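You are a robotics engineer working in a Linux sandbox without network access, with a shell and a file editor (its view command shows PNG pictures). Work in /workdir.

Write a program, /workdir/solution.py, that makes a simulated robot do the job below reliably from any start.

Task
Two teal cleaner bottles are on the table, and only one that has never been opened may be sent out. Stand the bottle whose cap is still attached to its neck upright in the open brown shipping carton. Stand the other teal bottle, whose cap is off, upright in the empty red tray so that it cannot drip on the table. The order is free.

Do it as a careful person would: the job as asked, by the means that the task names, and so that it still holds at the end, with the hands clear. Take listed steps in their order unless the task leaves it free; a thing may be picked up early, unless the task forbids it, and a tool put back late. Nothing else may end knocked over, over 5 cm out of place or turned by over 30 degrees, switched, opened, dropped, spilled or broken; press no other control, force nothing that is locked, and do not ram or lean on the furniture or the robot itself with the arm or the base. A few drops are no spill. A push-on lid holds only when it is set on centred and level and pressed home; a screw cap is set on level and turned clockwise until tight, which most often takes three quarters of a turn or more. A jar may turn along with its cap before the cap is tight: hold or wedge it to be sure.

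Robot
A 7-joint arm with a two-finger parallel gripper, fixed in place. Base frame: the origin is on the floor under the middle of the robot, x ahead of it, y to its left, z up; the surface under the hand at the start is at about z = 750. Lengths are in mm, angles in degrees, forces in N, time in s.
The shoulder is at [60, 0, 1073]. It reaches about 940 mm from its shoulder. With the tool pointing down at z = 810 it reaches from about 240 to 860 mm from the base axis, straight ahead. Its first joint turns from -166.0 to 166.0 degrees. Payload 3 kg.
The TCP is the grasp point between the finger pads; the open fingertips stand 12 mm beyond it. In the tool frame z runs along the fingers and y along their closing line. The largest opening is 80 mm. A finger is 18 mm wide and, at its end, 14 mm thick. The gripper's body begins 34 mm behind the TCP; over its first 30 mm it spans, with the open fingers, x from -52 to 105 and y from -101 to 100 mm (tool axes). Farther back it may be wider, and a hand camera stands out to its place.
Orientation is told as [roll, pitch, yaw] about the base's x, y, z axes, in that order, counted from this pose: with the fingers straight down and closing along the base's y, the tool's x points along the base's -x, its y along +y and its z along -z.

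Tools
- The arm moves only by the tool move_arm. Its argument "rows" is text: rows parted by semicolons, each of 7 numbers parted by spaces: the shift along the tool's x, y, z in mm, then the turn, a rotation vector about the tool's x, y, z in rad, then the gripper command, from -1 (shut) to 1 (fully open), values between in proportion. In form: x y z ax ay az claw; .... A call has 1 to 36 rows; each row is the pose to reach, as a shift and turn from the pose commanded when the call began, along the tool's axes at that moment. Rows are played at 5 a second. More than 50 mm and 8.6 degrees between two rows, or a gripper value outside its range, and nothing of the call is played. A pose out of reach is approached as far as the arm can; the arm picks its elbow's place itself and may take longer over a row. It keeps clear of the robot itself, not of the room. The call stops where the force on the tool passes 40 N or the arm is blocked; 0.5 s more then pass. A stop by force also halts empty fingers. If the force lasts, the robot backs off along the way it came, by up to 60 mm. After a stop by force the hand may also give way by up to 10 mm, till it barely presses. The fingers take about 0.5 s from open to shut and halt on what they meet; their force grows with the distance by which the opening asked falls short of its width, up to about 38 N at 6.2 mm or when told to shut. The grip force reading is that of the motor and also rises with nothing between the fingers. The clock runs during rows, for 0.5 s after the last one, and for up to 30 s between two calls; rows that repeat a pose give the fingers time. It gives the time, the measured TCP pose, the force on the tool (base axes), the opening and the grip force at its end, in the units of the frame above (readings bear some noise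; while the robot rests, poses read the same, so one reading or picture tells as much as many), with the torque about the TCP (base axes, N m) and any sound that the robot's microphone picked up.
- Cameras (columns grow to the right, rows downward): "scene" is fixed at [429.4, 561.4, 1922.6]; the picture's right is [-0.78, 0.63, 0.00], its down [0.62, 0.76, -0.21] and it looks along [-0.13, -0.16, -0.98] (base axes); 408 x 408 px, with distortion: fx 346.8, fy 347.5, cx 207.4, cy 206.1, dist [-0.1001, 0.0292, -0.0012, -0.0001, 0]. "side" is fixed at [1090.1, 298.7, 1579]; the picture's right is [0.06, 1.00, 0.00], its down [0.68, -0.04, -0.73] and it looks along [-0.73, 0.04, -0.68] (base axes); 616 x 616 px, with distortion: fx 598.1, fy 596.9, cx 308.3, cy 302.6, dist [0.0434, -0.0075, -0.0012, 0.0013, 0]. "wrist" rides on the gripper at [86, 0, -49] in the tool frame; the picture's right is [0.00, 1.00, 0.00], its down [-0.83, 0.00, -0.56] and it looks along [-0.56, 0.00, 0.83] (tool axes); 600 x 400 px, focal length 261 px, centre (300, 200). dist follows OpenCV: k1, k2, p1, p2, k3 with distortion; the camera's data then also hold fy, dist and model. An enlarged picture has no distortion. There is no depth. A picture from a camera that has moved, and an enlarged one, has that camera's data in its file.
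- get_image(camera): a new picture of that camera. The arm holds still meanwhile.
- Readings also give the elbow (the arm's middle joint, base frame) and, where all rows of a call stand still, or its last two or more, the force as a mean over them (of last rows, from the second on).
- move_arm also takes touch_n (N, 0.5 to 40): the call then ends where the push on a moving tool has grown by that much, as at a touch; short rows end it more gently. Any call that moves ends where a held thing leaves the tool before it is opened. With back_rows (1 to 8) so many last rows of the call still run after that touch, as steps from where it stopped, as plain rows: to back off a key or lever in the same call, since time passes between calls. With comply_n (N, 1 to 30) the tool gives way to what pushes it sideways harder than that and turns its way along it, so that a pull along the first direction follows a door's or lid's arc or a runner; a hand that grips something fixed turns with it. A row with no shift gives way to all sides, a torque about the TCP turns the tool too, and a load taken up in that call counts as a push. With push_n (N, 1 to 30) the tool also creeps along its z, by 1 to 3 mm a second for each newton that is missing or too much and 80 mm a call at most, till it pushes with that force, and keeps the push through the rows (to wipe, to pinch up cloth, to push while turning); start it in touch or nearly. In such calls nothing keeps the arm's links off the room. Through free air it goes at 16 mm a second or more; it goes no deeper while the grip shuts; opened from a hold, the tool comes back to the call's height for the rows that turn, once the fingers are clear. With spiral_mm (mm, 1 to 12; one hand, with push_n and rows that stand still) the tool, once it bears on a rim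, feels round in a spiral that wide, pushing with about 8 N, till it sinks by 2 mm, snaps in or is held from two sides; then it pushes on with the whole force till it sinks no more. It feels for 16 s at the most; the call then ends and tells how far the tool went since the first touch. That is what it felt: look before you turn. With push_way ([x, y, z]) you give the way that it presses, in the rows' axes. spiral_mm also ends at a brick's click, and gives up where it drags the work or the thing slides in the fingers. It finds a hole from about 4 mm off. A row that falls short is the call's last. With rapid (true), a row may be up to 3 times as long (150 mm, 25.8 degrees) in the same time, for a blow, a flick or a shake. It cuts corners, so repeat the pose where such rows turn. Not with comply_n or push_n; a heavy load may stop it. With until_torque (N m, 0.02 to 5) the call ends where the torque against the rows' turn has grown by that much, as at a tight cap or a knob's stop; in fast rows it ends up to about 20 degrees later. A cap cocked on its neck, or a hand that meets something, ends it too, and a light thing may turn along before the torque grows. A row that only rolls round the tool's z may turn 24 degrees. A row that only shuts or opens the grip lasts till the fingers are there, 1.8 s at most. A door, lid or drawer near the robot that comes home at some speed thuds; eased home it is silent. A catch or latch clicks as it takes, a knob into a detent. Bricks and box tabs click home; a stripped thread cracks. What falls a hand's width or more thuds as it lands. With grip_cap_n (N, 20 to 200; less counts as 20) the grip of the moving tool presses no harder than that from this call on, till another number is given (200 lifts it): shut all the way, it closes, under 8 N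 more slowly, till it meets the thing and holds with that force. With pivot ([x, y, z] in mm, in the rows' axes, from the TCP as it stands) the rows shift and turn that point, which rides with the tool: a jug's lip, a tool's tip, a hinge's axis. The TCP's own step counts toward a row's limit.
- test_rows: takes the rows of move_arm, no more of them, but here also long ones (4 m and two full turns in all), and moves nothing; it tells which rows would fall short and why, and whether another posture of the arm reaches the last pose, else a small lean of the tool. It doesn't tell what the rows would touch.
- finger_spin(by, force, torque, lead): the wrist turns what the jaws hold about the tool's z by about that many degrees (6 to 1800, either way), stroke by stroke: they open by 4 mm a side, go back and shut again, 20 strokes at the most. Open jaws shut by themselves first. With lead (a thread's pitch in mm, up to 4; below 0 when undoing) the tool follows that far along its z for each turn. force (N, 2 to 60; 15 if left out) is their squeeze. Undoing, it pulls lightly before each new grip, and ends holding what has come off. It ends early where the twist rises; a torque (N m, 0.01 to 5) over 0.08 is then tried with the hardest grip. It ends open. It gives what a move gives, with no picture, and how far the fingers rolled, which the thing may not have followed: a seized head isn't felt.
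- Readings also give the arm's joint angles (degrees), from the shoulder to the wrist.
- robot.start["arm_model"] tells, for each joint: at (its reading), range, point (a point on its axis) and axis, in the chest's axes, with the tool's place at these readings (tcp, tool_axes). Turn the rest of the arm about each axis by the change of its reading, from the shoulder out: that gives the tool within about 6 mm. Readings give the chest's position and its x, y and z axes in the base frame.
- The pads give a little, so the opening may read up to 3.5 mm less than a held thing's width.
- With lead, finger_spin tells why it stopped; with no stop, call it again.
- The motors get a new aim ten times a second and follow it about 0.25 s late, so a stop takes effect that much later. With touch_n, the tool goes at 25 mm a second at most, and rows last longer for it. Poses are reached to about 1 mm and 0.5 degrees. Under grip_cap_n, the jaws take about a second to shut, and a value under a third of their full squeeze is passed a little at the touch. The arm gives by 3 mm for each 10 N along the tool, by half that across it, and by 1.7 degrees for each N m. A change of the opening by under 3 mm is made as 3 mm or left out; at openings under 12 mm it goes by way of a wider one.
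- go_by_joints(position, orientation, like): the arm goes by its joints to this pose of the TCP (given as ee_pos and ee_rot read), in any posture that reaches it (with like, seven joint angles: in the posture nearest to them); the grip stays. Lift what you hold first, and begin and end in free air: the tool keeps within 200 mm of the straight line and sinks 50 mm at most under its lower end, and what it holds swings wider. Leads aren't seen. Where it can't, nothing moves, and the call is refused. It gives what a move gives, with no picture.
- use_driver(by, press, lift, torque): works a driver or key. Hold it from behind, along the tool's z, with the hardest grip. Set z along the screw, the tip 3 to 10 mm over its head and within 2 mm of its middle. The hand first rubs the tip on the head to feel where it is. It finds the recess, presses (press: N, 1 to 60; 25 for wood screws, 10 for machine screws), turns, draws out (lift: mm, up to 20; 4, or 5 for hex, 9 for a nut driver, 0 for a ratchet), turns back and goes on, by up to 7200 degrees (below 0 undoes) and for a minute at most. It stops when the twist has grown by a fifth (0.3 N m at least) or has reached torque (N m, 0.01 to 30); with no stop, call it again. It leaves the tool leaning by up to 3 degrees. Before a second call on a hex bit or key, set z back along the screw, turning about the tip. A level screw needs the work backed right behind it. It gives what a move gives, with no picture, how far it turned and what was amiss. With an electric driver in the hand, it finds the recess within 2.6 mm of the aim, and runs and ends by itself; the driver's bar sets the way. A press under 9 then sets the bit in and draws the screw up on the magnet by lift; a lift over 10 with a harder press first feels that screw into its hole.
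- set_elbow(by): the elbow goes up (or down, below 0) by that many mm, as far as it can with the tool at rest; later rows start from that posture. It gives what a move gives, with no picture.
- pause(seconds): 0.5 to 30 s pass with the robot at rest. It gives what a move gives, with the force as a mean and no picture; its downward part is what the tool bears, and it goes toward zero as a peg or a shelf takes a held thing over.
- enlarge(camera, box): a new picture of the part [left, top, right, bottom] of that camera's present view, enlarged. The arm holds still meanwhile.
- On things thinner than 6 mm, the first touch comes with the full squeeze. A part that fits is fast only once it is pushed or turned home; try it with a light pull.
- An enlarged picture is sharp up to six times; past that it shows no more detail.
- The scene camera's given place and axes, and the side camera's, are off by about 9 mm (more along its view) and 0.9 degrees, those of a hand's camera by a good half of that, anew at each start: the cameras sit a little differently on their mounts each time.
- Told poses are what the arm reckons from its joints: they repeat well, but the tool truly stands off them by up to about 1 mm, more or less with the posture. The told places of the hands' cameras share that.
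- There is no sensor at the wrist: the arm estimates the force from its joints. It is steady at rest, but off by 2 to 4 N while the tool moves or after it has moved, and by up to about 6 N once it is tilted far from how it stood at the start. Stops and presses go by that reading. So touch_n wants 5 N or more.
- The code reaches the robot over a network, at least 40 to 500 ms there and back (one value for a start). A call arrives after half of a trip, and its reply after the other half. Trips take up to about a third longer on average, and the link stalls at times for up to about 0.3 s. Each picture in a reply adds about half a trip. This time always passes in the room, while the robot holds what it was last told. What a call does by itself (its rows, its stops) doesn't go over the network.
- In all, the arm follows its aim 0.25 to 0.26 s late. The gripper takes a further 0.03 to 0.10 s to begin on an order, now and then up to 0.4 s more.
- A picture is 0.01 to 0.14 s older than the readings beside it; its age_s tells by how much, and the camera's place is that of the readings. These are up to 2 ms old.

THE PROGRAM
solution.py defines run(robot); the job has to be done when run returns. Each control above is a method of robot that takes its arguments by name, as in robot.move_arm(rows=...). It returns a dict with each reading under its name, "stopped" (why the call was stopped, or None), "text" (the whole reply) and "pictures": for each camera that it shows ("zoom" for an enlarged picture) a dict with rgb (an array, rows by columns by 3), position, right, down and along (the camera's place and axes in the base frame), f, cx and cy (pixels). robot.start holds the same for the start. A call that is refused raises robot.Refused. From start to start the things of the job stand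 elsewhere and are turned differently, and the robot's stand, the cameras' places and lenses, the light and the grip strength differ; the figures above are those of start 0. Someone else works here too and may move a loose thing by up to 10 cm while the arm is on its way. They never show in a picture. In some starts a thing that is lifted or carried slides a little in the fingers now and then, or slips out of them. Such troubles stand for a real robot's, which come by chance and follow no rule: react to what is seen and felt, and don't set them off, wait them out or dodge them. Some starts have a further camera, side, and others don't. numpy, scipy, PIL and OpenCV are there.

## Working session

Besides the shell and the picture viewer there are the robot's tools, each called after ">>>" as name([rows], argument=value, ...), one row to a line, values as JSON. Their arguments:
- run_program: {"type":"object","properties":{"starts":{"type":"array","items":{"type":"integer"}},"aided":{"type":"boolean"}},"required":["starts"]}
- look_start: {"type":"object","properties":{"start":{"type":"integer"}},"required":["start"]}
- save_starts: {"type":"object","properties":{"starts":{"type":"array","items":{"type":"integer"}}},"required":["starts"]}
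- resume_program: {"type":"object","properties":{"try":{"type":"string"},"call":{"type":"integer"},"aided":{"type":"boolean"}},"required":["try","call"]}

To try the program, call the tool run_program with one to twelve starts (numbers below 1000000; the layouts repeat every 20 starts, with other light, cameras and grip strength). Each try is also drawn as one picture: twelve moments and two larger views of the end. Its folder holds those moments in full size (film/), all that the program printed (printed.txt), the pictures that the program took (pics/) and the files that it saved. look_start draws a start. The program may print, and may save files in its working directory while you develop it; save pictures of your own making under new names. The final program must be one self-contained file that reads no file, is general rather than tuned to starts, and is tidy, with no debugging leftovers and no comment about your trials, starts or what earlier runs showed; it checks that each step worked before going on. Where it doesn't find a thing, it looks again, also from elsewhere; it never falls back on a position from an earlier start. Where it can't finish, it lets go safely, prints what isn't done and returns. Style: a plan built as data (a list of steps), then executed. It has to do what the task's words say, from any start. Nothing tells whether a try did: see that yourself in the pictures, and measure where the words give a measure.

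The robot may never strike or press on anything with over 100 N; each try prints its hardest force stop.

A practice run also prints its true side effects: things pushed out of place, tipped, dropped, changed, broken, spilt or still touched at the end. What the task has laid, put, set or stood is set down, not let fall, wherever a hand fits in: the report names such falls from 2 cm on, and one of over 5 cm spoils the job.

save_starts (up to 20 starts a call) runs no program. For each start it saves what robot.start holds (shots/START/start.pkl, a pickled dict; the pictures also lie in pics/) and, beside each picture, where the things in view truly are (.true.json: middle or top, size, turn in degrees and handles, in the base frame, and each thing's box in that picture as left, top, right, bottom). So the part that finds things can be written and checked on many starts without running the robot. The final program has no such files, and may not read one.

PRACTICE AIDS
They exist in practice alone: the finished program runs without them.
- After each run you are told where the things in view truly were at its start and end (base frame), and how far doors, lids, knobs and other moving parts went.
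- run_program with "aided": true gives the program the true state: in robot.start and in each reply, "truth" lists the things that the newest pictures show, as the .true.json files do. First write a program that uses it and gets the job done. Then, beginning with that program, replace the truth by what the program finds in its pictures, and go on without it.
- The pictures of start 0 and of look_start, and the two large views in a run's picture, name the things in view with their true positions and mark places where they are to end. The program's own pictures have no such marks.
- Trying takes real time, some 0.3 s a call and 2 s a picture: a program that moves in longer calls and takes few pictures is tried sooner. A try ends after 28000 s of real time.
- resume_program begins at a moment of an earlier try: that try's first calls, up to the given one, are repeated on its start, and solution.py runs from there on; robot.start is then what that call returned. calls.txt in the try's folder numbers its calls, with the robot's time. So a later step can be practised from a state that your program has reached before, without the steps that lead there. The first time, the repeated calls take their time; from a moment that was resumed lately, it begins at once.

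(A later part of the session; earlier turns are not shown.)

>>> run_program(starts=[47,50,53,59,61,66,67,71,79,87,97,1035])

```text
start 47: the program ran to its end; ended at 122 s after 54 calls; force stops 0; side effects: none; picture: runs/097_start47/film.png
truly, at the start (base frame, mm): cleaner bottle middle [441.0, 431.0, 874.0], turned 142.0 degrees; shipping carton top [605.0, 305.0, 752.0], turned 41.0 degrees; cleaner bottle middle [515.0, 506.0, 874.0], turned -33.0 degrees; outgoing post tray top [156.0, 689.0, 752.0], turned -39.0 degrees; outgoing post tray middle [156.0, 689.0, 775.0], turned -129.0 degrees; lid middle [441.0, 431.0, 989.0], turned 142.0 degrees
truly, at the end (base frame, mm): cleaner bottle middle [609.0, 308.0, 877.0], turned 123.0 degrees; shipping carton top [605.0, 305.0, 752.0], turned 41.0 degrees; cleaner bottle middle [156.0, 692.0, 878.0], turned 1.0 degrees; outgoing post tray top [156.0, 689.0, 752.0], turned -39.0 degrees; lid middle [609.0, 308.0, 992.0], turned 123.0 degrees; shipping carton back flap middle [535.0, 386.0, 891.0], turned to 115.0 degrees (shut 0.0, open 130.0); shipping carton front flap middle [676.0, 225.0, 891.0], turned to 115.0 degrees (shut 0.0, open 130.0); shipping carton middle [605.0, 305.0, 800.0], turned 41.0 degrees
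truly, parts that move: shipping carton back flap turns from 0 (shut) to 130 (open) degrees: 115 at the start, 115 to 115 on the way, 115 at the end; shipping carton front flap turns from 0 (shut) to 130 (open) degrees: 115 at the start, 115 to 115 on the way, 115 at the end; adding machine zero key slides from 0 (shut) to 3 (open) mm: -0 at the start, -0 to -0 on the way, -0 at the end; adding machine total key slides from 0 (shut) to 3 (open) mm: -0 at the start, -0 to -0 on the way, -0 at the end; adding machine one key slides from 0 (shut) to 3 (open) mm: -0 at the start, -0 to -0 on the way, -0 at the end; heavy stapler lever turns from 0 (shut) to 32 (open) degrees: -0 at the start, -0 to -0 on the way, -0 at the end; postal scale tare key slides from 0 (shut) to 3 (open) mm: -0 at the start, -0 to -0 on the way, -0 at the end
Both bottles stand where they belong.

start 50: the program ran to its end; ended at 107 s after 57 calls; force stops 0; side effects: none; picture: runs/097_start50/film.png
truly, at the start (base frame, mm): cleaner bottle middle [473.0, 385.0, 874.0], turned 57.0 degrees; shipping carton top [682.0, 107.0, 752.0], turned -57.0 degrees; cleaner bottle middle [410.0, 492.0, 874.0], turned 77.0 degrees; outgoing post tray top [110.0, 721.0, 752.0], turned 137.0 degrees; lid middle [473.0, 385.0, 989.0], turned 57.0 degrees; outgoing post tray middle [110.0, 721.0, 775.0], turned 47.0 degrees; lid middle [318.0, 672.0, 762.0], turned -135.0 degrees
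truly, at the end (base frame, mm): cleaner bottle middle [686.0, 105.0, 877.0], turned 24.0 degrees; shipping carton top [682.0, 107.0, 752.0], turned -57.0 degrees; cleaner bottle middle [112.0, 723.0, 878.0], turned 108.0 degrees; outgoing post tray top [110.0, 721.0, 752.0], turned 137.0 degrees; lid middle [686.0, 105.0, 992.0], turned 24.0 degrees; shipping carton front flap middle [593.0, 49.0, 891.0], turned to 115.0 degrees (shut 0.0, open 130.0); shipping carton back flap middle [772.0, 165.0, 891.0], turned to 115.0 degrees (shut 0.0, open 130.0); shipping carton middle [682.0, 107.0, 800.0], turned -57.0 degrees
truly, parts that move: shipping carton front flap turns from 0 (shut) to 130 (open) degrees: 115 at the start, 115 to 115 on the way, 115 at the end; shipping carton back flap turns from 0 (shut) to 130 (open) degrees: 115 at the start, 115 to 115 on the way, 115 at the end; adding machine zero key slides from 0 (shut) to 3 (open) mm: -0 at the start, -0 to -0 on the way, -0 at the end; adding machine total key slides from 0 (shut) to 3 (open) mm: -0 at the start, -0 to -0 on the way, -0 at the end; adding machine one key slides from 0 (shut) to 3 (open) mm: -0 at the start, -0 to -0 on the way, -0 at the end; adding machine plus key slides from 0 (shut) to 3 (open) mm: -0 at the start, -0 to -0 on the way, -0 at the end; heavy stapler lever turns from 0 (shut) to 32 (open) degrees: -0 at the start, -0 to -0 on the way, -0 at the end; postal scale tare key slides from 0 (shut) to 3 (open) mm: -0 at the start, -0 to -0 on the way, -0 at the end
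Both bottles stand where they belong.

start 53: the program ran to its end; ended at 156 s after 79 calls; force stops 0; side effects: none; picture: runs/097_start53/film.png
truly, at the start (base frame, mm): cleaner bottle middle [620.0, 354.0, 874.0], turned 114.0 degrees; shipping carton top [740.0, 197.0, 752.0], turned 52.0 degrees; cleaner bottle middle [334.0, 660.0, 874.0], turned -147.0 degrees; outgoing post tray top [40.0, 838.0, 752.0], turned 137.0 degrees; shipping carton back flap middle [657.0, 263.0, 891.0], turned to 115.0 degrees (shut 0.0, open 130.0); lid middle [620.0, 354.0, 989.0], turned 114.0 degrees; shipping carton front flap middle [824.0, 131.0, 891.0], turned to 115.0 degrees (shut 0.0, open 130.0); shipping carton middle [740.0, 197.0, 800.0], turned 52.0 degrees
truly, at the end (base frame, mm): cleaner bottle middle [739.0, 197.0, 877.0], turned 101.0 degrees; shipping carton top [740.0, 197.0, 752.0], turned 52.0 degrees; cleaner bottle middle [43.0, 831.0, 878.0], turned -124.0 degrees; outgoing post tray top [40.0, 838.0, 752.0], turned 137.0 degrees; lid middle [739.0, 197.0, 992.0], turned 101.0 degrees; shipping carton back flap middle [657.0, 263.0, 891.0], turned to 115.0 degrees (shut 0.0, open 130.0); shipping carton front flap middle [824.0, 131.0, 891.0], turned to 115.0 degrees (shut 0.0, open 130.0); shipping carton middle [740.0, 197.0, 800.0], turned 52.0 degrees
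truly, parts that move: shipping carton back flap turns from 0 (shut) to 130 (open) degrees: 115 at the start, 115 to 115 on the way, 115 at the end; shipping carton front flap turns from 0 (shut) to 130 (open) degrees: 115 at the start, 115 to 115 on the way, 115 at the end; adding machine zero key slides from 0 (shut) to 3 (open) mm: -0 at the start, -0 to -0 on the way, -0 at the end; adding machine total key slides from 0 (shut) to 3 (open) mm: -0 at the start, -0 to -0 on the way, -0 at the end; adding machine plus key slides from 0 (shut) to 3 (open) mm: -0 at the start, -0 to -0 on the way, -0 at the end; heavy stapler lever turns from 0 (shut) to 32 (open) degrees: -0 at the start, -0 to -0 on the way, -0 at the end; postal scale tare key slides from 0 (shut) to 3 (open) mm: -0 at the start, -0 to -0 on the way, -0 at the end
lift: the bottle slipped out of the fingers
lift: the bottle slipped out of the fingers
Both bottles stand where they belong.

start 59: the program ran to its end; ended at 116 s after 57 calls; force stops 0; side effects: none; picture: runs/097_start59/film.png
truly, at the start (base frame, mm): cleaner bottle middle [374.0, 431.0, 874.0], turned 165.0 degrees; shipping carton top [614.0, 193.0, 752.0], turned -31.0 degrees; cleaner bottle middle [405.0, 542.0, 874.0], turned -51.0 degrees; outgoing post tray top [34.0, 766.0, 752.0], turned -118.0 degrees; lid middle [374.0, 431.0, 989.0], turned 165.0 degrees; shipping carton front flap middle [560.0, 101.0, 891.0], turned to 115.0 degrees (shut 0.0, open 130.0); shipping carton back flap middle [669.0, 285.0, 891.0], turned to 115.0 degrees (shut 0.0, open 130.0); shipping carton middle [614.0, 193.0, 800.0], turned -31.0 degrees; report middle [629.0, 516.0, 760.0], turned -133.0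 degrees; paper roll middle [474.0, 622.0, 778.0], turned -135.0 degrees; report middle [629.0, 516.0, 753.0], turned -135.0 degrees
truly, at the end (base frame, mm): cleaner bottle middle [613.0, 196.0, 877.0], turned 131.0 degrees; shipping carton top [614.0, 193.0, 752.0], turned -31.0 degrees; cleaner bottle middle [31.0, 763.0, 878.0], turned -18.0 degrees; outgoing post tray top [35.0, 766.0, 752.0], turned -118.0 degrees; lid middle [613.0, 196.0, 992.0], turned 131.0 degrees; shipping carton front flap middle [560.0, 101.0, 891.0], turned to 115.0 degrees (shut 0.0, open 130.0); shipping carton back flap middle [669.0, 285.0, 891.0], turned to 115.0 degrees (shut 0.0, open 130.0); shipping carton middle [614.0, 193.0, 800.0], turned -31.0 degrees
truly, parts that move: shipping carton front flap turns from 0 (shut) to 130 (open) degrees: 115 at the start, 115 to 115 on the way, 115 at the end; shipping carton back flap turns from 0 (shut) to 130 (open) degrees: 115 at the start, 115 to 115 on the way, 115 at the end; adding machine zero key slides from 0 (shut) to 3 (open) mm: -0 at the start, -0 to -0 on the way, -0 at the end; adding machine total key slides from 0 (shut) to 3 (open) mm: -0 at the start, -0 to -0 on the way, -0 at the end; heavy stapler lever turns from 0 (shut) to 32 (open) degrees: -0 at the start, -0 to -0 on the way, -0 at the end; postal scale tare key slides from 0 (shut) to 3 (open) mm: -0 at the start, -0 to -0 on the way, -0 at the end; postal scale power key slides from 0 (shut) to 3 (open) mm: -0 at the start, -0 to -0 on the way, -0 at the end
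Both bottles stand where they belong.

start 61: the program ran to its end; ended at 101 s after 54 calls; force stops 0; side effects: none; picture: runs/097_start61/film.png
truly, at the start (base frame, mm): cleaner bottle middle [558.0, 426.0, 874.0], turned 37.0 degrees; shipping carton top [656.0, 228.0, 752.0], turned -73.0 degrees; cleaner bottle middle [434.0, 605.0, 874.0], turned -33.0 degrees; outgoing post tray top [113.0, 769.0, 752.0], turned -4.0 degrees; shipping carton front flap middle [554.0, 197.0, 891.0], turned to 115.0 degrees (shut 0.0, open 130.0); lid middle [558.0, 426.0, 989.0], turned 37.0 degrees; shipping carton middle [656.0, 228.0, 800.0], turned -73.0 degrees; shipping carton back flap middle [758.0, 259.0, 891.0], turned to 115.0 degrees (shut 0.0, open 130.0)
truly, at the end (base frame, mm): cleaner bottle middle [658.0, 231.0, 877.0], turned 18.0 degrees; cleaner bottle middle [111.0, 771.0, 878.0], turned -4.0 degrees; outgoing post tray top [113.0, 769.0, 752.0], turned -4.0 degrees; lid middle [658.0, 231.0, 992.0], turned 18.0 degrees; shipping carton front flap middle [554.0, 197.0, 891.0], turned to 115.0 degrees (shut 0.0, open 130.0); shipping carton back flap middle [758.0, 259.0, 891.0], turned to 115.0 degrees (shut 0.0, open 130.0); shipping carton middle [656.0, 228.0, 800.0], turned -73.0 degrees
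truly, parts that move: shipping carton front flap turns from 0 (shut) to 130 (open) degrees: 115 at the start, 115 to 115 on the way, 115 at the end; shipping carton back flap turns from 0 (shut) to 130 (open) degrees: 115 at the start, 115 to 115 on the way, 115 at the end; adding machine zero key slides from 0 (shut) to 3 (open) mm: -0 at the start, -0 to -0 on the way, -0 at the end; adding machine total key slides from 0 (shut) to 3 (open) mm: -0 at the start, -0 to -0 on the way, -0 at the end; heavy stapler lever turns from 0 (shut) to 32 (open) degrees: -0 at the start, -0 to -0 on the way, -0 at the end; label printer print key slides from 0 (shut) to 3 (open) mm: -0 at the start, -0 to -0 on the way, -0 at the end; postal scale tare key slides from 0 (shut) to 3 (open) mm: -0 at the start, -0 to -0 on the way, -0 at the end; postal scale power key slides from 0 (shut) to 3 (open) mm: -0 at the start, -0 to -0 on the way, -0 at the end
Both bottles stand where they belong.

start 66: the program ran to its end; ended at 250 s after 143 calls; force stops 0; side effects: none; picture: runs/097_start66/film.png
truly, at the start (base frame, mm): cleaner bottle middle [371.0, 539.0, 874.0], turned -69.0 degrees; shipping carton top [610.0, 196.0, 752.0], turned 3.0 degrees; cleaner bottle middle [216.0, 629.0, 874.0], turned 29.0 degrees; outgoing post tray top [51.0, 764.0, 752.0], turned 60.0 degrees; shipping carton front flap middle [616.0, 89.0, 891.0], turned to 115.0 degrees (shut 0.0, open 130.0); shipping carton back flap middle [605.0, 303.0, 891.0], turned to 115.0 degrees (shut 0.0, open 130.0); shipping carton middle [610.0, 196.0, 800.0], turned 3.0 degrees; lid middle [371.0, 539.0, 989.0], turned -69.0 degrees
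truly, at the end (base frame, mm): cleaner bottle middle [608.0, 196.0, 877.0], turned -109.0 degrees; shipping carton top [610.0, 196.0, 752.0], turned 3.0 degrees; cleaner bottle middle [51.0, 761.0, 878.0], turned 91.0 degrees; outgoing post tray top [51.0, 764.0, 752.0], turned 60.0 degrees; lid middle [608.0, 196.0, 992.0], turned -109.0 degrees; shipping carton front flap middle [616.0, 89.0, 891.0], turned to 115.0 degrees (shut 0.0, open 130.0); shipping carton back flap middle [605.0, 303.0, 891.0], turned to 115.0 degrees (shut 0.0, open 130.0); shipping carton middle [610.0, 196.0, 800.0], turned 3.0 degrees
truly, parts that move: shipping carton front flap turns from 0 (shut) to 130 (open) degrees: 115 at the start, 115 to 115 on the way, 115 at the end; shipping carton back flap turns from 0 (shut) to 130 (open) degrees: 115 at the start, 115 to 115 on the way, 115 at the end; heavy stapler lever turns from 0 (shut) to 32 (open) degrees: -0 at the start, -0 to -0 on the way, -0 at the end; adding machine zero key slides from 0 (shut) to 3 (open) mm: -0 at the start, -0 to -0 on the way, -0 at the end; adding machine total key slides from 0 (shut) to 3 (open) mm: -0 at the start, -0 to -0 on the way, -0 at the end; postal scale tare key slides from 0 (shut) to 3 (open) mm: -0 at the start, -0 to -0 on the way, -0 at the end; hole punch lever turns from 0 (shut) to 34 (open) degrees: -0 at the start, -0 to -0 on the way, -0 at the end; postal scale power key slides from 0 (shut) to 3 (open) mm: -0 at the start, -0 to -0 on the way, -0 at the end
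lift: the open bottle has slid in the fingers
locate: the open bottle has fallen over
stand_up: the bottle slipped out of the fingers
locate: the open bottle has fallen over
lift: the bottle slipped out of the fingers
Both bottles stand where they belong.

start 67: the program ran to its end; ended at 202 s after 101 calls; force stops 0; side effects: none; picture: runs/097_start67/film.png
truly, at the start (base frame, mm): cleaner bottle middle [441.0, 431.0, 874.0], turned 142.0 degrees; shipping carton top [605.0, 305.0, 752.0], turned 41.0 degrees; cleaner bottle middle [515.0, 506.0, 874.0], turned -33.0 degrees; outgoing post tray top [156.0, 689.0, 752.0], turned -39.0 degrees; lid middle [441.0, 431.0, 989.0], turned 142.0 degrees; outgoing post tray middle [156.0, 689.0, 775.0], turned -129.0 degrees; shipping carton back flap middle [535.0, 386.0, 891.0], turned to 115.0 degrees (shut 0.0, open 130.0)
truly, at the end (base frame, mm): cleaner bottle middle [609.0, 307.0, 877.0], turned 123.0 degrees; shipping carton top [605.0, 305.0, 752.0], turned 41.0 degrees; cleaner bottle middle [157.0, 687.0, 878.0], turned -6.0 degrees; outgoing post tray top [156.0, 689.0, 752.0], turned -39.0 degrees; lid middle [609.0, 307.0, 992.0], turned 123.0 degrees; shipping carton back flap middle [535.0, 386.0, 891.0], turned to 115.0 degrees (shut 0.0, open 130.0); shipping carton front flap middle [676.0, 225.0, 891.0], turned to 115.0 degrees (shut 0.0, open 130.0); shipping carton middle [605.0, 305.0, 800.0], turned 41.0 degrees
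truly, parts that move: shipping carton back flap turns from 0 (shut) to 130 (open) degrees: 115 at the start, 115 to 115 on the way, 115 at the end; shipping carton front flap turns from 0 (shut) to 130 (open) degrees: 115 at the start, 115 to 115 on the way, 115 at the end; adding machine zero key slides from 0 (shut) to 3 (open) mm: -0 at the start, -0 to -0 on the way, -0 at the end; adding machine total key slides from 0 (shut) to 3 (open) mm: -0 at the start, -0 to -0 on the way, -0 at the end; adding machine one key slides from 0 (shut) to 3 (open) mm: -0 at the start, -0 to -0 on the way, -0 at the end; heavy stapler lever turns from 0 (shut) to 32 (open) degrees: -0 at the start, -0 to -0 on the way, -0 at the end; postal scale tare key slides from 0 (shut) to 3 (open) mm: -0 at the start, -0 to -0 on the way, -0 at the end
lift: the bottle slipped out of the fingers
lift: the open bottle has slid in the fingers
carry: the bottle slipped out of the fingers
Both bottles stand where they belong.

start 71: the program ran to its end; ended at 326 s after 192 calls; force stops 0; side effects: floor cleaner tipped; floor cleaner on the floor; picture: runs/097_start71/film.png
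truly, at the start (base frame, mm): cleaner bottle middle [274.0, 548.0, 874.0], turned -151.0 degrees; shipping carton top [640.0, 161.0, 752.0], turned -27.0 degrees; cleaner bottle middle [354.0, 479.0, 874.0], turned 64.0 degrees; outgoing post tray top [124.0, 670.0, 752.0], turned 46.0 degrees; lid middle [274.0, 548.0, 989.0], turned -151.0 degrees
truly, at the end (base frame, mm): cleaner bottle middle [643.0, 160.0, 877.0], turned 156.0 degrees; shipping carton top [640.0, 161.0, 752.0], turned -27.0 degrees; cleaner bottle middle [217.0, 235.0, 31.0], turned 44.0 degrees; outgoing post tray top [121.0, 673.0, 752.0], turned 46.0 degrees
truly, parts that move: shipping carton back flap turns from 0 (shut) to 130 (open) degrees: 115 at the start, 115 to 115 on the way, 115 at the end; shipping carton front flap turns from 0 (shut) to 130 (open) degrees: 115 at the start, 115 to 115 on the way, 115 at the end; hole punch lever turns from 0 (shut) to 34 (open) degrees: -0 at the start, -0 to -0 on the way, -0 at the end; heavy stapler lever turns from 0 (shut) to 32 (open) degrees: -0 at the start, -0 to -0 on the way, -0 at the end; adding machine total key slides from 0 (shut) to 3 (open) mm: -0 at the start, -0 to -0 on the way, -0 at the end; adding machine zero key slides from 0 (shut) to 3 (open) mm: -0 at the start, -0 to -0 on the way, -0 at the end
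carry: the bottle slipped out of the fingers
locate: the open bottle was not found
locate: the open bottle was not found
locate: the open bottle was not found
locate: the open bottle was not found
Not done: the open bottle does not stand in the red tray.

start 79: the program ran to its end; ended at 462 s after 272 calls; force stops 0; side effects: floor cleaner tipped; floor cleaner tipped; floor cleaner on the floor; floor cleaner/cap on the floor; floor cleaner/cap was pushed out of place; till roll was pushed out of place; picture: runs/097_start79/film.png
truly, at the start (base frame, mm): cleaner bottle middle [374.0, 431.0, 874.0], turned 165.0 degrees; shipping carton top [614.0, 193.0, 752.0], turned -31.0 degrees; cleaner bottle middle [405.0, 542.0, 874.0], turned -52.0 degrees; outgoing post tray top [35.0, 766.0, 752.0], turned -118.0 degrees; lid middle [374.0, 431.0, 989.0], turned 165.0 degrees; outgoing post tray middle [35.0, 766.0, 775.0], turned 152.0 degrees
truly, at the end (base frame, mm): cleaner bottle middle [128.0, 393.0, 31.0], turned 139.0 degrees; shipping carton top [614.0, 193.0, 752.0], turned -31.0 degrees; cleaner bottle middle [461.0, 612.0, 783.0], turned -56.0 degrees; outgoing post tray top [35.0, 766.0, 752.0], turned -118.0 degrees
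truly, parts that move: shipping carton back flap turns from 0 (shut) to 130 (open) degrees: 115 at the start, 115 to 115 on the way, 115 at the end; shipping carton front flap turns from 0 (shut) to 130 (open) degrees: 115 at the start, 115 to 115 on the way, 115 at the end; heavy stapler lever turns from 0 (shut) to 32 (open) degrees: -0 at the start, -0 to -0 on the way, -0 at the end; label printer print key slides from 0 (shut) to 3 (open) mm: -0 at the start, -0 to -0 on the way, -0 at the end; postal scale tare key slides from 0 (shut) to 3 (open) mm: -0 at the start, -0 to -0 on the way, -0 at the end; hole punch lever turns from 0 (shut) to 34 (open) degrees: -0 at the start, -0 to -0 on the way, -0 at the end; heavy stapler staple magazine slides from 0 (shut) to 85 (open) mm: 0 at the start, 0 to 0 on the way, 0 at the end; hole punch chad tray slides from 0 (shut) to 120 (open) mm: 0 at the start, 0 to 0 on the way, 0 at the end
lift: the bottle slipped out of the fingers
locate: the capped bottle has fallen over
grasp_fallen: the neck of the fallen capped bottle cannot be reached
locate: the capped bottle has fallen over
locate: the capped bottle has fallen over
grasp_fallen: the neck of the fallen capped bottle cannot be reached
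pull_clear: the fallen capped bottle cannot be reached
locate: the open bottle was not found
confirm: the capped bottle has fallen over
grasp_fallen: the neck of the fallen capped bottle cannot be reached
locate: the capped bottle has fallen over
grasp_fallen: the fingers did not close on the neck of the capped bottle
locate: the open bottle was not found
locate: the open bottle was not found
locate: the open bottle was not found
Not done: the capped bottle does not stand in the brown carton.
Not done: the open bottle does not stand in the red tray.

start 87: the program ran to its end; ended at 120 s after 55 calls; force stops 0; side effects: none; picture: runs/097_start87/film.png
truly, at the start (base frame, mm): cleaner bottle middle [441.0, 431.0, 874.0], turned 142.0 degrees; shipping carton top [605.0, 305.0, 752.0], turned 41.0 degrees; cleaner bottle middle [515.0, 506.0, 874.0], turned -33.0 degrees; outgoing post tray top [156.0, 689.0, 752.0], turned -39.0 degrees; lid middle [441.0, 431.0, 989.0], turned 142.0 degrees; shipping carton front flap middle [676.0, 225.0, 891.0], turned to 115.0 degrees (shut 0.0, open 130.0); shipping carton back flap middle [535.0, 386.0, 891.0], turned to 115.0 degrees (shut 0.0, open 130.0); shipping carton middle [605.0, 305.0, 800.0], turned 41.0 degrees
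truly, at the end (base frame, mm): cleaner bottle middle [605.0, 306.0, 877.0], turned 123.0 degrees; shipping carton top [605.0, 305.0, 752.0], turned 41.0 degrees; cleaner bottle middle [153.0, 686.0, 878.0], turned 1.0 degrees; outgoing post tray top [156.0, 689.0, 752.0], turned -39.0 degrees; lid middle [605.0, 306.0, 992.0], turned 123.0 degrees; shipping carton back flap middle [535.0, 386.0, 891.0], turned to 115.0 degrees (shut 0.0, open 130.0); shipping carton front flap middle [676.0, 225.0, 891.0], turned to 115.0 degrees (shut 0.0, open 130.0); shipping carton middle [605.0, 305.0, 800.0], turned 41.0 degrees
truly, parts that move: shipping carton front flap turns from 0 (shut) to 130 (open) degrees: 115 at the start, 115 to 115 on the way, 115 at the end; shipping carton back flap turns from 0 (shut) to 130 (open) degrees: 115 at the start, 115 to 115 on the way, 115 at the end; adding machine zero key slides from 0 (shut) to 3 (open) mm: -0 at the start, -0 to -0 on the way, -0 at the end; heavy stapler lever turns from 0 (shut) to 32 (open) degrees: -0 at the start, -0 to -0 on the way, -0 at the end; postal scale tare key slides from 0 (shut) to 3 (open) mm: -0 at the start, -0 to -0 on the way, -0 at the end
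Both bottles stand where they belong.

start 97: the program ran to its end; ended at 116 s after 66 calls; force stops 0; side effects: none; picture: runs/097_start97/film.png
truly, at the start (base frame, mm): cleaner bottle middle [479.0, 398.0, 874.0], turned 77.0 degrees; shipping carton top [637.0, 223.0, 752.0], turned 36.0 degrees; cleaner bottle middle [341.0, 594.0, 874.0], turned -147.0 degrees; outgoing post tray top [80.0, 834.0, 752.0], turned 157.0 degrees; lid middle [479.0, 398.0, 989.0], turned 77.0 degrees; shipping carton back flap middle [575.0, 309.0, 891.0], turned to 115.0 degrees (shut 0.0, open 130.0); shipping carton front flap middle [699.0, 136.0, 891.0], turned to 115.0 degrees (shut 0.0, open 130.0); shipping carton middle [637.0, 223.0, 800.0], turned 36.0 degrees
truly, at the end (base frame, mm): cleaner bottle middle [639.0, 223.0, 877.0], turned 55.0 degrees; shipping carton top [637.0, 223.0, 752.0], turned 36.0 degrees; cleaner bottle middle [84.0, 831.0, 878.0], turned -125.0 degrees; outgoing post tray top [80.0, 834.0, 752.0], turned 157.0 degrees; lid middle [639.0, 223.0, 992.0], turned 55.0 degrees; shipping carton back flap middle [575.0, 309.0, 891.0], turned to 115.0 degrees (shut 0.0, open 130.0); shipping carton front flap middle [699.0, 136.0, 891.0], turned to 115.0 degrees (shut 0.0, open 130.0); shipping carton middle [637.0, 223.0, 800.0], turned 36.0 degrees
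truly, parts that move: shipping carton back flap turns from 0 (shut) to 130 (open) degrees: 115 at the start, 115 to 115 on the way, 115 at the end; shipping carton front flap turns from 0 (shut) to 130 (open) degrees: 115 at the start, 115 to 115 on the way, 115 at the end; adding machine zero key slides from 0 (shut) to 3 (open) mm: -0 at the start, -0 to -0 on the way, -0 at the end; adding machine total key slides from 0 (shut) to 3 (open) mm: -0 at the start, -0 to -0 on the way, -0 at the end; heavy stapler lever turns from 0 (shut) to 32 (open) degrees: -0 at the start, -0 to -0 on the way, -0 at the end; label printer print key slides from 0 (shut) to 3 (open) mm: -0 at the start, -0 to -0 on the way, -0 at the end; postal scale tare key slides from 0 (shut) to 3 (open) mm: -0 at the start, -0 to -0 on the way, -0 at the end; postal scale power key slides from 0 (shut) to 3 (open) mm: -0 at the start, -0 to -0 on the way, -0 at the end
lift: the bottle slipped out of the fingers
Both bottles stand where they belong.

start 1035: the program ran to its end; ended at 105 s after 53 calls; force stops 0; side effects: none; picture: runs/097_start1035/film.png
truly, at the start (base frame, mm): cleaner bottle middle [409.0, 449.0, 874.0], turned 139.0 degrees; shipping carton top [684.0, 272.0, 752.0], turned 103.0 degrees; cleaner bottle middle [344.0, 587.0, 874.0], turned -20.0 degrees; outgoing post tray top [211.0, 751.0, 752.0], turned 138.0 degrees; lid middle [409.0, 449.0, 989.0], turned 139.0 degrees; shipping carton back flap middle [580.0, 249.0, 891.0], turned to 115.0 degrees (shut 0.0, open 130.0); lid middle [424.0, 707.0, 762.0], turned -135.0 degrees; outgoing post tray middle [211.0, 751.0, 775.0], turned 48.0 degrees
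truly, at the end (base frame, mm): cleaner bottle middle [685.0, 277.0, 877.0], turned 111.0 degrees; shipping carton top [684.0, 272.0, 752.0], turned 103.0 degrees; cleaner bottle middle [212.0, 755.0, 878.0], turned -10.0 degrees; outgoing post tray top [211.0, 751.0, 752.0], turned 138.0 degrees; lid middle [685.0, 277.0, 992.0], turned 111.0 degrees; shipping carton back flap middle [580.0, 249.0, 891.0], turned to 115.0 degrees (shut 0.0, open 130.0); shipping carton front flap middle [788.0, 296.0, 891.0], turned to 115.0 degrees (shut 0.0, open 130.0); shipping carton middle [684.0, 272.0, 800.0], turned 103.0 degrees
truly, parts that move: shipping carton back flap turns from 0 (shut) to 130 (open) degrees: 115 at the start, 115 to 115 on the way, 115 at the end; shipping carton front flap turns from 0 (shut) to 130 (open) degrees: 115 at the start, 115 to 115 on the way, 115 at the end; heavy stapler lever turns from 0 (shut) to 32 (open) degrees: -0 at the start, -0 to -0 on the way, -0 at the end; adding machine zero key slides from 0 (shut) to 3 (open) mm: -0 at the start, -0 to -0 on the way, -0 at the end; adding machine total key slides from 0 (shut) to 3 (open) mm: -0 at the start, -0 to -0 on the way, -0 at the end; adding machine one key slides from 0 (shut) to 3 (open) mm: -0 at the start, -0 to -0 on the way, -0 at the end; postal scale tare key slides from 0 (shut) to 3 (open) mm: -0 at the start, -0 to -0 on the way, -0 at the end
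Both bottles stand where they belong.
```

```bash
cd /workdir; md5sum solution.py dev/final_v96.py; grep -c "#DEV" solution.py; cd dev; python3 slips3.py 97; for s in 66 71 79; do echo "=== $s"; grep -n -m1 "^!!" ../runs/097_start$s/log.txt; done; echo; awk '/== lift \[.open/{f=1} f{print; n++} n>32{exit}' ../runs/097_start66/log.txt | cut -c1-170; echo; grep -B8 -A4 -m1 "left the tool" ../runs/097_start71/log.txt | cut -c1-190; echo; grep -B8 -A4 -m1 "left the tool" ../runs/097_start79/log.txt | cut -c1-190
```

```text
d35a13024ee6cc1a5e4cab401883171f  solution.py
e9ce3f01017ccc3ed7c42a75be8f8fee  dev/final_v96.py
19
097_start53 lift c h 75 tilt 0 closing-vs-wide 8 w 0.0 moved 1 turned 0
097_start53 lift c h 58 tilt 0 closing-vs-wide 9 w 0.0 moved 1 turned 0
097_start66 lift o h 38 tilt 0 closing-vs-wide 59 w 0.0 FELL dir-vs-hand -130
097_start66 lift o h 38 tilt 0 closing-vs-wide 84 w 0.0 moved 1 turned 9
097_start67 lift o h 46 tilt 0 closing-vs-wide 21 w 0.0 moved 4 turned -2
097_start67 carry o h 76 tilt 0 closing-vs-wide 19 w 0.0 moved 18 turned -2
097_start71 carry o h 75 tilt 0 closing-vs-wide 70 w 0.0 FELL dir-vs-hand -11
097_start79 lift c h 74 tilt 0 closing-vs-wide 35 w 0.0 FELL dir-vs-hand 56
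097_start97 lift o h 74 tilt 10 closing-vs-wide 74 w 0.0 moved 1 turned 0
9 slips 3 fell
=== 66
78:!! the open bottle has slid in the fingers
=== 71
84:!! the bottle slipped out of the fingers
=== 79
40:!! the bottle slipped out of the fingers

== lift ['open bottle', 'red tray']
   78.2 [215.9, 629.3, 1059.1, -14.8, -0.1] F [-0.7, -0.7, -1.9] w 33.8 11  
held [  2.3  -2.1 -13.2] 0.9 1.21
!! the open bottle has slid in the fingers
   79.5 [215.9, 629.3, 1059.1, -14.8, -0.1] F [-0.6, -0.6, -1.9] w 33.8 2  
   80.7 [216.3, 629.3, 1022.6, -14.8, 0.1] F [-1.0, -0.9, 1.0] w 0.0 4 stopped in row 3: the held thing left the tool; the commanded pose is  
   82.6 [216.3, 629.2, 1022.5, -14.8, 0.1] F [-0.8, -1.0, 0.8] w 16.1 6  
   84.4 [216.7, 629.2, 1082.1, -14.7, 0.1] F [0.1, 0.3, 1.3] w 16.1 6  
   85.8 [216.6, 629.2, 1082.1, -14.7, 0.1] F [0.0, 0.2, 1.2] w 80.0 2  
== locate ['open bottle', 'red tray']
   87.1 [215.7, 628.6, 1130.9, -14.8, 0.1] F [-0.5, 0.1, 0.6] w 80.0 3  
   89.1 [51.7, 641.1, 1199.1, -14.9, 30.3] F [-1.3, 0.6, -0.1] w 80.0 7  
red tray [ 50. 762.  60.] [1.   0.65 0.98]
   91.0 [208.1, 588.6, 1199.6, -14.7, 21.7] F [-0.5, -0.5, 1.7] w 80.0 6  
open bottle [216.9 632.2 750. ] 90 0.0 match 0.58 cap 9.00
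open bottle [270.4 514.  750. ] 47 0.0 match 0.67 cap 9.00
open bottle [270.4 514.  750. ] 47 0.0 match 0.67 cap 9.00
open bottle [270.4 514.  750. ] 47 0.0 match 0.67 cap 9.00
open bottle [219.2 612.8 750. ] 21 0.0 match 0.62 cap 9.00
   93.4 [-38.5, 511.4, 1249.3, -15.7, 34.2] F [-0.5, 1.2, -0.2] w 80.0 8  
   95.6 [188.1, 505.9, 1249.8, -14.9, 34.0] F [-0.5, -0.5, 0.9] w 80.0 7  
   97.7 [389.4, 403.1, 1250.5, -14.5, 33.8] F [-0.1, 0.7, 1.5] w 80.0 7  
open bottle [615.2 179.2 750. ] 87 0.0 match 1.02 cap 1.42
open bottle [615.2 179.2 750. ] 87 0.0 match 1.02 cap 1.42
open bottle [615.2 179.2 750. ] 87 0.0 match 1.02 cap 1.42
open bottle [615.2 179.2 750. ] 87 0.0 match 1.02 cap 1.42
open bottle [615.2 179.2 750. ] 87 0.0 match 1.02 cap 1.42
open bottle [615.2 179.2 750. ] 87 0.0 match 1.02 cap 1.42
open bottle [615.2 179.2 750. ] -93 0.0 match 1.02 cap 1.42
open bottle [652.4 162.8 750. ] 93 0.0 match 0.61 cap 9.00
open bottle [595.2 206.4 750. ] 81 0.0 match 0.49 cap 9.00
open bottle [265.6 454.  750. ] 150 0.0 match 0.31 cap 9.00
fallen [266. 491. 787.] 91 -69 1.62 fill 0.94

== lift ['open bottle', 'red tray']
   86.2 [354.7, 479.2, 1059.4, -15.0, 0.1] F [0.9, 0.8, -2.9] w 33.6 11  
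held [-0.7  2.3  0. ] 0.6 1.14
red tray [124. 674.  46.] [0.7  0.66 0.89]
== carry ['open bottle', 'red tray']
   89.3 [289.6, 534.6, 1059.7, -14.9, -0.1] F [0.2, -0.5, -2.6] w 33.6 10  
held [-0.7  1.3  0. ] 0.5 1.15
red tray [124. 674.  46.] [0.72 0.64 0.98]
   91.8 [231.1, 584.0, 1059.8, -15.0, 0.2] F [2.6, -0.4, -0.2] w 0.0 23 stopped in row 8: the held thing left the tool; the commanded pose is  
!! the bottle slipped out of the fingers
   93.8 [231.1, 584.3, 1059.6, -15.0, 0.2] F [1.4, 0.5, -0.8] w 16.0 6  ['heard: thud, thud']
   95.6 [230.4, 584.0, 1119.9, -15.0, 0.2] F [0.8, 1.2, -1.7] w 16.0 6  
   97.1 [230.5, 584.0, 1119.8, -15.0, 0.2] F [0.8, 1.1, -1.7] w 79.9 2  

capped bottle [374.8 429.6 750. ] 165 0.0 match 1.36 cap 0.71
open bottle [406.  541.6 750. ] 130 0.0 match 1.36 cap -0.92
== grasp ['capped bottle', 'brown carton']
   29.1 [375.0, 429.8, 1050.1, -15.2, 0.3] F [-0.4, -0.5, 0.6] w 80.0 5  
capped bottle [374.4 430.  750. ] 164 0.0 match 1.27 cap 1.19
   31.1 [373.9, 430.4, 985.2, -15.3, -0.2] F [1.7, -0.6, 1.2] w 80.0 6  
   32.7 [374.0, 430.3, 985.2, -15.3, -0.1] F [1.8, -0.6, 1.2] w 38.9 4  
== lift ['capped bottle', 'brown carton']
   35.2 [374.2, 430.4, 1059.4, -15.3, -0.1] F [-0.4, -1.1, 0.5] w 0.0 11 stopped in row 11: the held thing left the tool; the commanded pose is 
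!! the bottle slipped out of the fingers
   37.2 [374.2, 430.4, 1059.4, -15.3, -0.1] F [-0.3, -1.1, 0.5] w 15.9 6  
   39.0 [374.4, 430.1, 1119.5, -15.2, -0.1] F [-0.5, -2.6, -0.7] w 15.9 6  
   40.4 [374.4, 430.1, 1119.4, -15.2, -0.1] F [-0.4, -2.4, -0.6] w 80.0 2  
```

View /workdir/runs/097_start79/film.png

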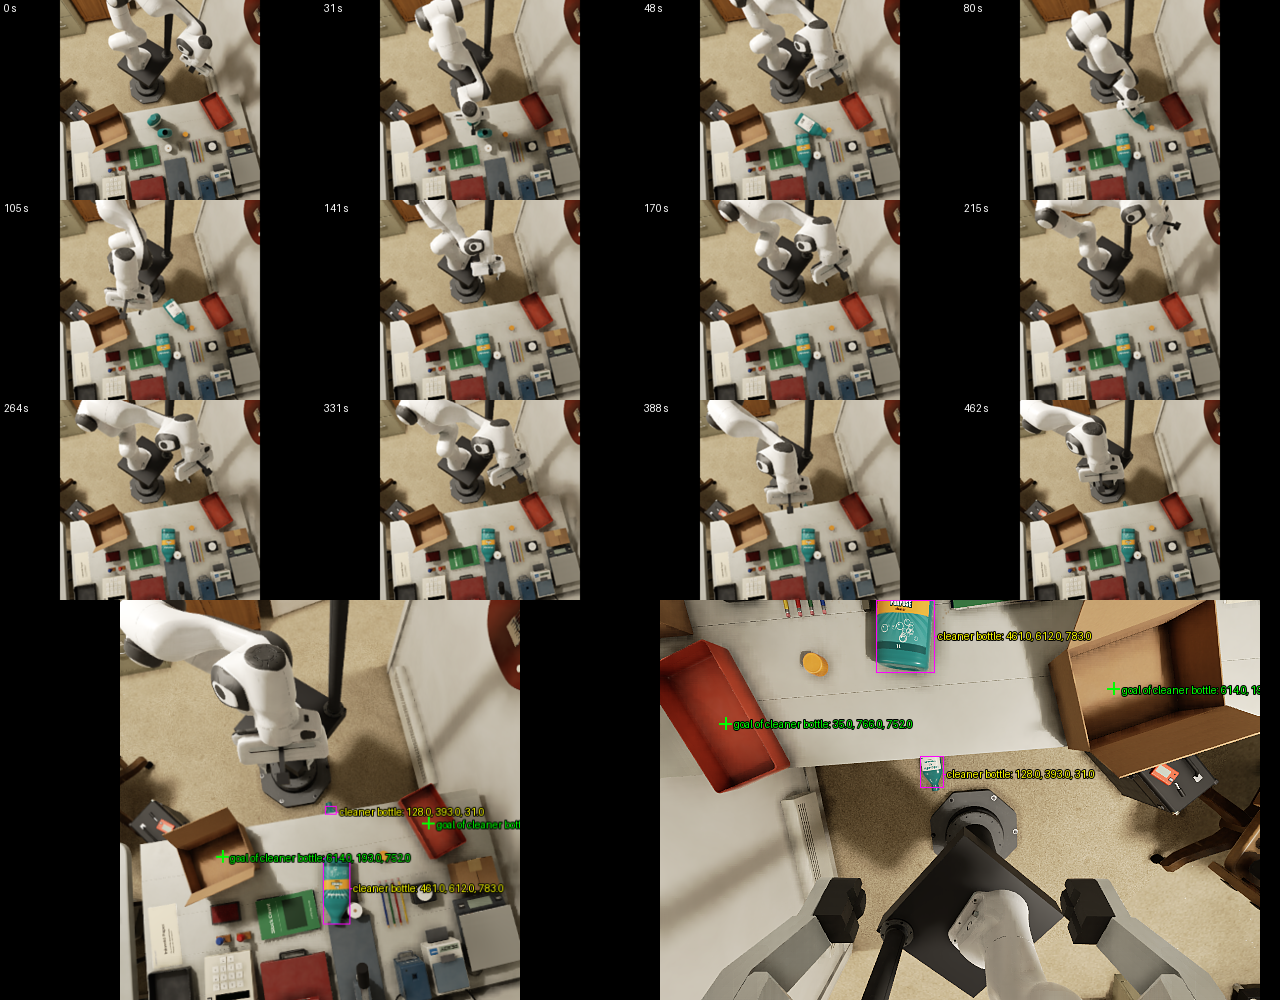

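```bash
cd /workdir; sed -n '44,215p' runs/097_start79/log.txt | grep -v "bottle \[.*match" | cut -c1-165
```

```text
== locate ['capped bottle', 'brown carton']
   43.0 [576.0, 179.1, 1201.2, -14.9, 22.2] F [0.9, -2.6, 2.1] w 80.0 10  
brown carton [615. 191. 150.] [1.   0.56 0.98]
   45.8 [351.8, 398.9, 1199.6, -15.1, 21.9] F [-0.5, -1.3, -0.9] w 80.0 9  
   48.4 [160.4, 509.9, 1250.5, -15.1, 34.0] F [-1.0, -1.0, -0.6] w 80.0 7  
   50.5 [367.3, 419.7, 1250.0, -15.0, 34.0] F [1.6, -0.7, -0.1] w 80.0 7  
   52.7 [516.2, 250.5, 1250.5, -15.0, 34.1] F [-1.0, -1.5, 1.6] w 80.0 7  
fallen [346. 552. 804.] 102 95 1.01 fill 0.84
  upright 0.39
!! the capped bottle has fallen over
== grasp_fallen ['capped bottle', 'brown carton']
fallen grip [ 336.  657.  783. -152.   10.] -49.3 661 [346. 425. 996. -34. -81.]
!! the neck of the fallen capped bottle cannot be reached
== pull_clear ['capped bottle', 'brown carton']
pull? [-100.   -9.    0.] 9.2
fallen grip [ 236.  648.  783. -159.   15.] -1.1 640 [ 245.  413.  996. -141.  -76.]
  test 10 every row is in reach
fallen grip [ 266.  650.  783. -157.   15.] -6.0 650 [277. 417. 996. -86. -76.]
pull? [-139.  -13.    0.] 10.2
fallen grip [ 196.  644.  783. -163.   15.] -1.2 628 [ 206.  410.  996. -141.  -76.]
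  test 10 every row is in reach
fallen grip [ 238.  648.  783. -159.   15.] -1.1 641 [ 247.  413.  996. -141.  -76.]
  test 10 every row is in reach
press [ 353.  471.  826. -195.    0.] -3.4
   64.0 [351.8, 471.0, 1101.1, -194.9, -0.1] F [1.4, -1.1, 1.8] w 80.0 27  
   65.6 [351.9, 470.9, 1101.1, -194.9, -0.1] F [1.5, -1.3, 1.8] w 0.0 3  
   68.6 [353.7, 470.7, 850.0, -195.2, 0.1] F [-0.5, -1.9, -0.8] w 0.0 12  
   71.8 [353.8, 470.8, 822.0, -194.7, 0.0] F [-0.8, -2.0, 3.5] w 0.0 15 stopped in row 13: the force on the tool changed by as much as was ask 
   79.6 [213.4, 457.2, 821.6, -195.1, 0.0] F [0.9, -0.2, 2.2] w 0.0 36  
   80.3 [214.3, 457.8, 821.7, -194.9, 0.1] F [-1.3, -2.4, 4.9] w 0.0 1  
   81.8 [214.1, 457.9, 919.9, -194.5, -0.1] F [-0.7, -0.8, 1.0] w 0.0 4  
   83.1 [214.2, 457.9, 919.8, -194.5, -0.1] F [-0.8, -0.8, 1.0] w 80.0 2  
== locate ['capped bottle', 'brown carton']
   84.9 [214.3, 457.6, 1050.1, -194.5, -0.1] F [-2.4, -1.6, -0.9] w 80.0 5  
   86.1 [214.0, 458.8, 1129.7, -194.5, -0.1] F [0.1, -0.1, -0.5] w 80.0 3  
   91.3 [577.7, 177.2, 1198.6, -15.0, 21.9] F [-0.2, -3.3, -0.4] w 80.0 23  
brown carton [615. 191. 150.] [1.   0.56 0.98]
   95.0 [195.3, 494.9, 1200.6, -15.3, 21.8] F [0.4, -2.5, 0.0] w 80.0 14  
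   97.3 [23.4, 517.6, 1250.3, -15.0, 34.0] F [2.3, -1.5, 0.1] w 80.0 6  
   99.4 [246.3, 486.3, 1249.3, -14.8, 34.1] F [0.1, -3.5, 0.4] w 80.0 7  
   101.6 [433.4, 362.1, 1251.2, -15.1, 34.1] F [1.0, -1.2, 0.4] w 80.0 7  
fallen [235. 535. 784.] 92 72 1.09 fill 0.94
  upright 0.26
!! the capped bottle has fallen over
== grasp_fallen ['capped bottle', 'brown carton']
fallen grip [ 268.  637.  784. -180.   15.] -1.3 643 [ 181.  420.  994. -216.  -75.]
  test 12 would fall short: row 11, 12 (row 11: joint 1, 6 at its end (1 is at the shoulder); short by 27.0 mm and 9.0 d
fallen grip [268. 637. 784.   0. -15.] -1.3 643 [181. 420. 994. -36.  75.]
  test 9 every row is in reach
   108.0 [267.0, 637.7, 1101.3, 0.1, 0.3] F [-1.4, -0.8, 2.4] w 80.0 11  
   109.6 [280.9, 676.3, 957.4, 0.1, -15.1] F [-0.3, 0.2, 2.0] w 80.0 5  
fallen [234. 536. 781.] 91 72 1.11 fill 0.88
  upright 0.24
fallen grip [268. 639. 783.   0. -15.] -1.3 644 [181. 421. 994. -36.  75.]
  test 6 every row is in reach
   112.0 [273.3, 655.4, 851.3, 0.0, -15.1] F [0.9, 0.4, 1.8] w 80.0 4  
fallen [234. 537. 781.] 90 72 1.09 fill 0.80
  upright 0.23
fallen grip [267. 640. 785.  -0. -15.] -1.3 644 [180. 423. 994. -36.  74.]
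  test 7 every row is in reach
   114.7 [273.3, 655.6, 851.6, -0.0, -15.1] F [0.9, 0.5, 1.8] w 15.4 3  
   118.1 [270.3, 647.8, 813.9, -0.0, -15.1] F [-1.2, -2.7, 3.0] w 15.4 14  
   119.5 [270.3, 647.7, 813.9, -0.0, -15.1] F [-1.3, -2.7, 3.0] w 54.5 3  
   122.5 [267.0, 639.8, 785.1, -0.0, -14.7] F [0.1, -0.8, 0.1] w 54.5 12  
   124.1 [267.1, 639.9, 785.3, -0.0, -14.7] F [0.5, -0.9, 0.3] w 38.6 4  
== stand_up ['capped bottle', 'brown carton']
   132.6 [180.5, 423.0, 993.8, -35.7, 74.3] F [2.0, -4.5, -1.5] w 38.6 36  
   134.8 [180.4, 423.2, 979.8, -35.7, 74.3] F [3.3, -3.7, 1.1] w 38.6 9 stopped in row 8: the force on the tool changed by as much as was aske 
== let_go ['capped bottle', 'brown carton']
   136.4 [180.2, 423.1, 979.8, -35.8, 74.3] F [2.9, -3.5, 1.7] w 44.4 4  
   137.6 [180.2, 423.0, 979.8, -35.8, 74.3] F [3.3, -3.4, 1.5] w 80.0 2  
let go [  1.4   3.2 -14.1] 0.6
   139.6 [127.5, 381.1, 998.4, -35.8, 74.4] F [-0.1, -2.3, 0.3] w 80.0 6  ['heard: thud, thud, thud']
== locate ['capped bottle', 'brown carton']
   141.2 [127.0, 381.6, 1050.1, -35.9, 51.9] F [1.6, -2.6, -0.4] w 80.0 5  
   142.8 [133.9, 413.0, 1129.8, -35.5, 30.2] F [-1.2, -1.4, 0.6] w 80.0 5  
   146.2 [576.3, 176.8, 1201.5, -14.8, 22.0] F [-0.4, -2.0, 1.1] w 80.0 14  
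brown carton [615. 191. 150.] [1.   0.57 0.97]
   149.6 [169.8, 387.7, 1199.2, -15.6, 22.2] F [0.6, -2.8, -0.9] w 80.0 13  
   152.0 [-23.0, 512.6, 1250.8, -15.0, 33.7] F [-1.0, -2.7, -0.8] w 80.0 7  
   154.2 [202.7, 500.1, 1249.8, -14.8, 34.1] F [0.9, -2.3, -0.1] w 80.0 7  
   156.5 [400.7, 393.9, 1249.6, -14.8, 33.9] F [-0.1, -1.1, 1.4] w 80.0 7  
fallen [500. 595. 812.] 97 44 0.8 fill 0.86
  upright 0.17
!! the capped bottle has fallen over
== grasp_fallen ['capped bottle', 'brown carton']
fallen grip [578. 669. 798.  -9.   0.] -56.0 761 [400. 522. 994. -93.  86.]
!! the neck of the fallen capped bottle cannot be reached
== pull_clear ['capped bottle', 'brown carton']
pull? [  43. -175.    0.] 13.2
fallen grip [620. 495. 798.   2.  -5.] -2.3 681 [443. 346. 994. -36.  81.]
  test 8 every row is in reach
fallen grip [608. 547. 798.  -1.   0.] -1.9 689 [430. 398. 994. -36.  86.]
  test 8 every row is in reach
press [ 493.  589.  831. -125.   20.] -31.9
!! the fallen capped bottle cannot be reached
== locate ['open bottle', 'red tray']
   164.7 [45.9, 641.2, 1198.7, -15.1, 30.7] F [0.3, -0.3, 0.6] w 80.0 12  
red tray [ 38. 766.  62.] [1.   0.62 0.98]
   167.6 [385.0, 507.6, 1199.6, -14.7, 22.3] F [0.0, -1.6, 2.4] w 80.0 11  
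   170.2 [128.1, 515.8, 1250.8, -15.1, 33.9] F [1.2, -2.7, -1.2] w 80.0 8  
   172.4 [340.4, 438.3, 1250.0, -14.8, 33.8] F [0.1, -1.3, -1.6] w 80.0 7  
   174.7 [497.8, 277.6, 1251.4, -15.0, 34.2] F [0.7, -2.5, 0.3] w 80.0 7  
fallen [ 77. 430. 800.] 100 53 0.78 fill 0.10
  upright 0.53
   179.1 [528.6, 1.8, 1250.3, -15.2, 38.0] F [0.4, -2.7, 0.5] w 80.0 8  
   182.3 [538.9, 362.6, 1248.5, -15.2, 41.9] F [1.2, -1.7, 0.5] w 80.0 11  
   185.2 [233.8, 573.4, 1248.8, -15.1, 41.8] F [2.2, -2.4, -0.4] w 80.0 11  
   188.2 [-101.6, 439.7, 1249.9, -14.9, 38.3] F [-0.8, -3.3, 0.5] w 80.0 11  
   191.4 [289.2, 328.6, 1251.7, -15.0, 20.0] F [0.8, -1.7, -0.4] w 80.0 12  
fallen [405.  77. 823.] 74 73 0.59 fill 0.07
  upright 0.33
   196.9 [148.0, 512.6, 1250.3, -15.0, 34.2] F [0.1, -2.9, 0.7] w 80.0 7  
   199.1 [357.9, 426.5, 1249.8, -14.8, 34.1] F [0.5, -0.5, -1.6] w 80.0 7  
   201.4 [508.9, 259.8, 1249.8, -15.1, 33.8] F [0.8, -1.3, 0.8] w 80.0 7  
fallen [ 74. 426. 766.] 97 57 0.87 fill 0.06
  upright 0.38
   205.7 [529.3, 1.7, 1250.0, -14.9, 38.3] F [0.8, -1.6, 1.7] w 80.0 8  
   208.8 [540.1, 362.4, 1250.5, -15.1, 41.8] F [-0.2, -2.9, 0.5] w 80.0 11  
   211.8 [233.9, 574.3, 1249.8, -15.2, 42.1] F [0.9, -1.3, -0.5] w 80.0 11  
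   214.7 [-101.8, 440.3, 1251.1, -15.0, 38.1] F [-0.4, -2.3, -3.3] w 80.0 11  
   217.9 [289.3, 328.7, 1250.9, -15.1, 20.0] F [0.6, -1.8, 0.8] w 80.0 12  
```

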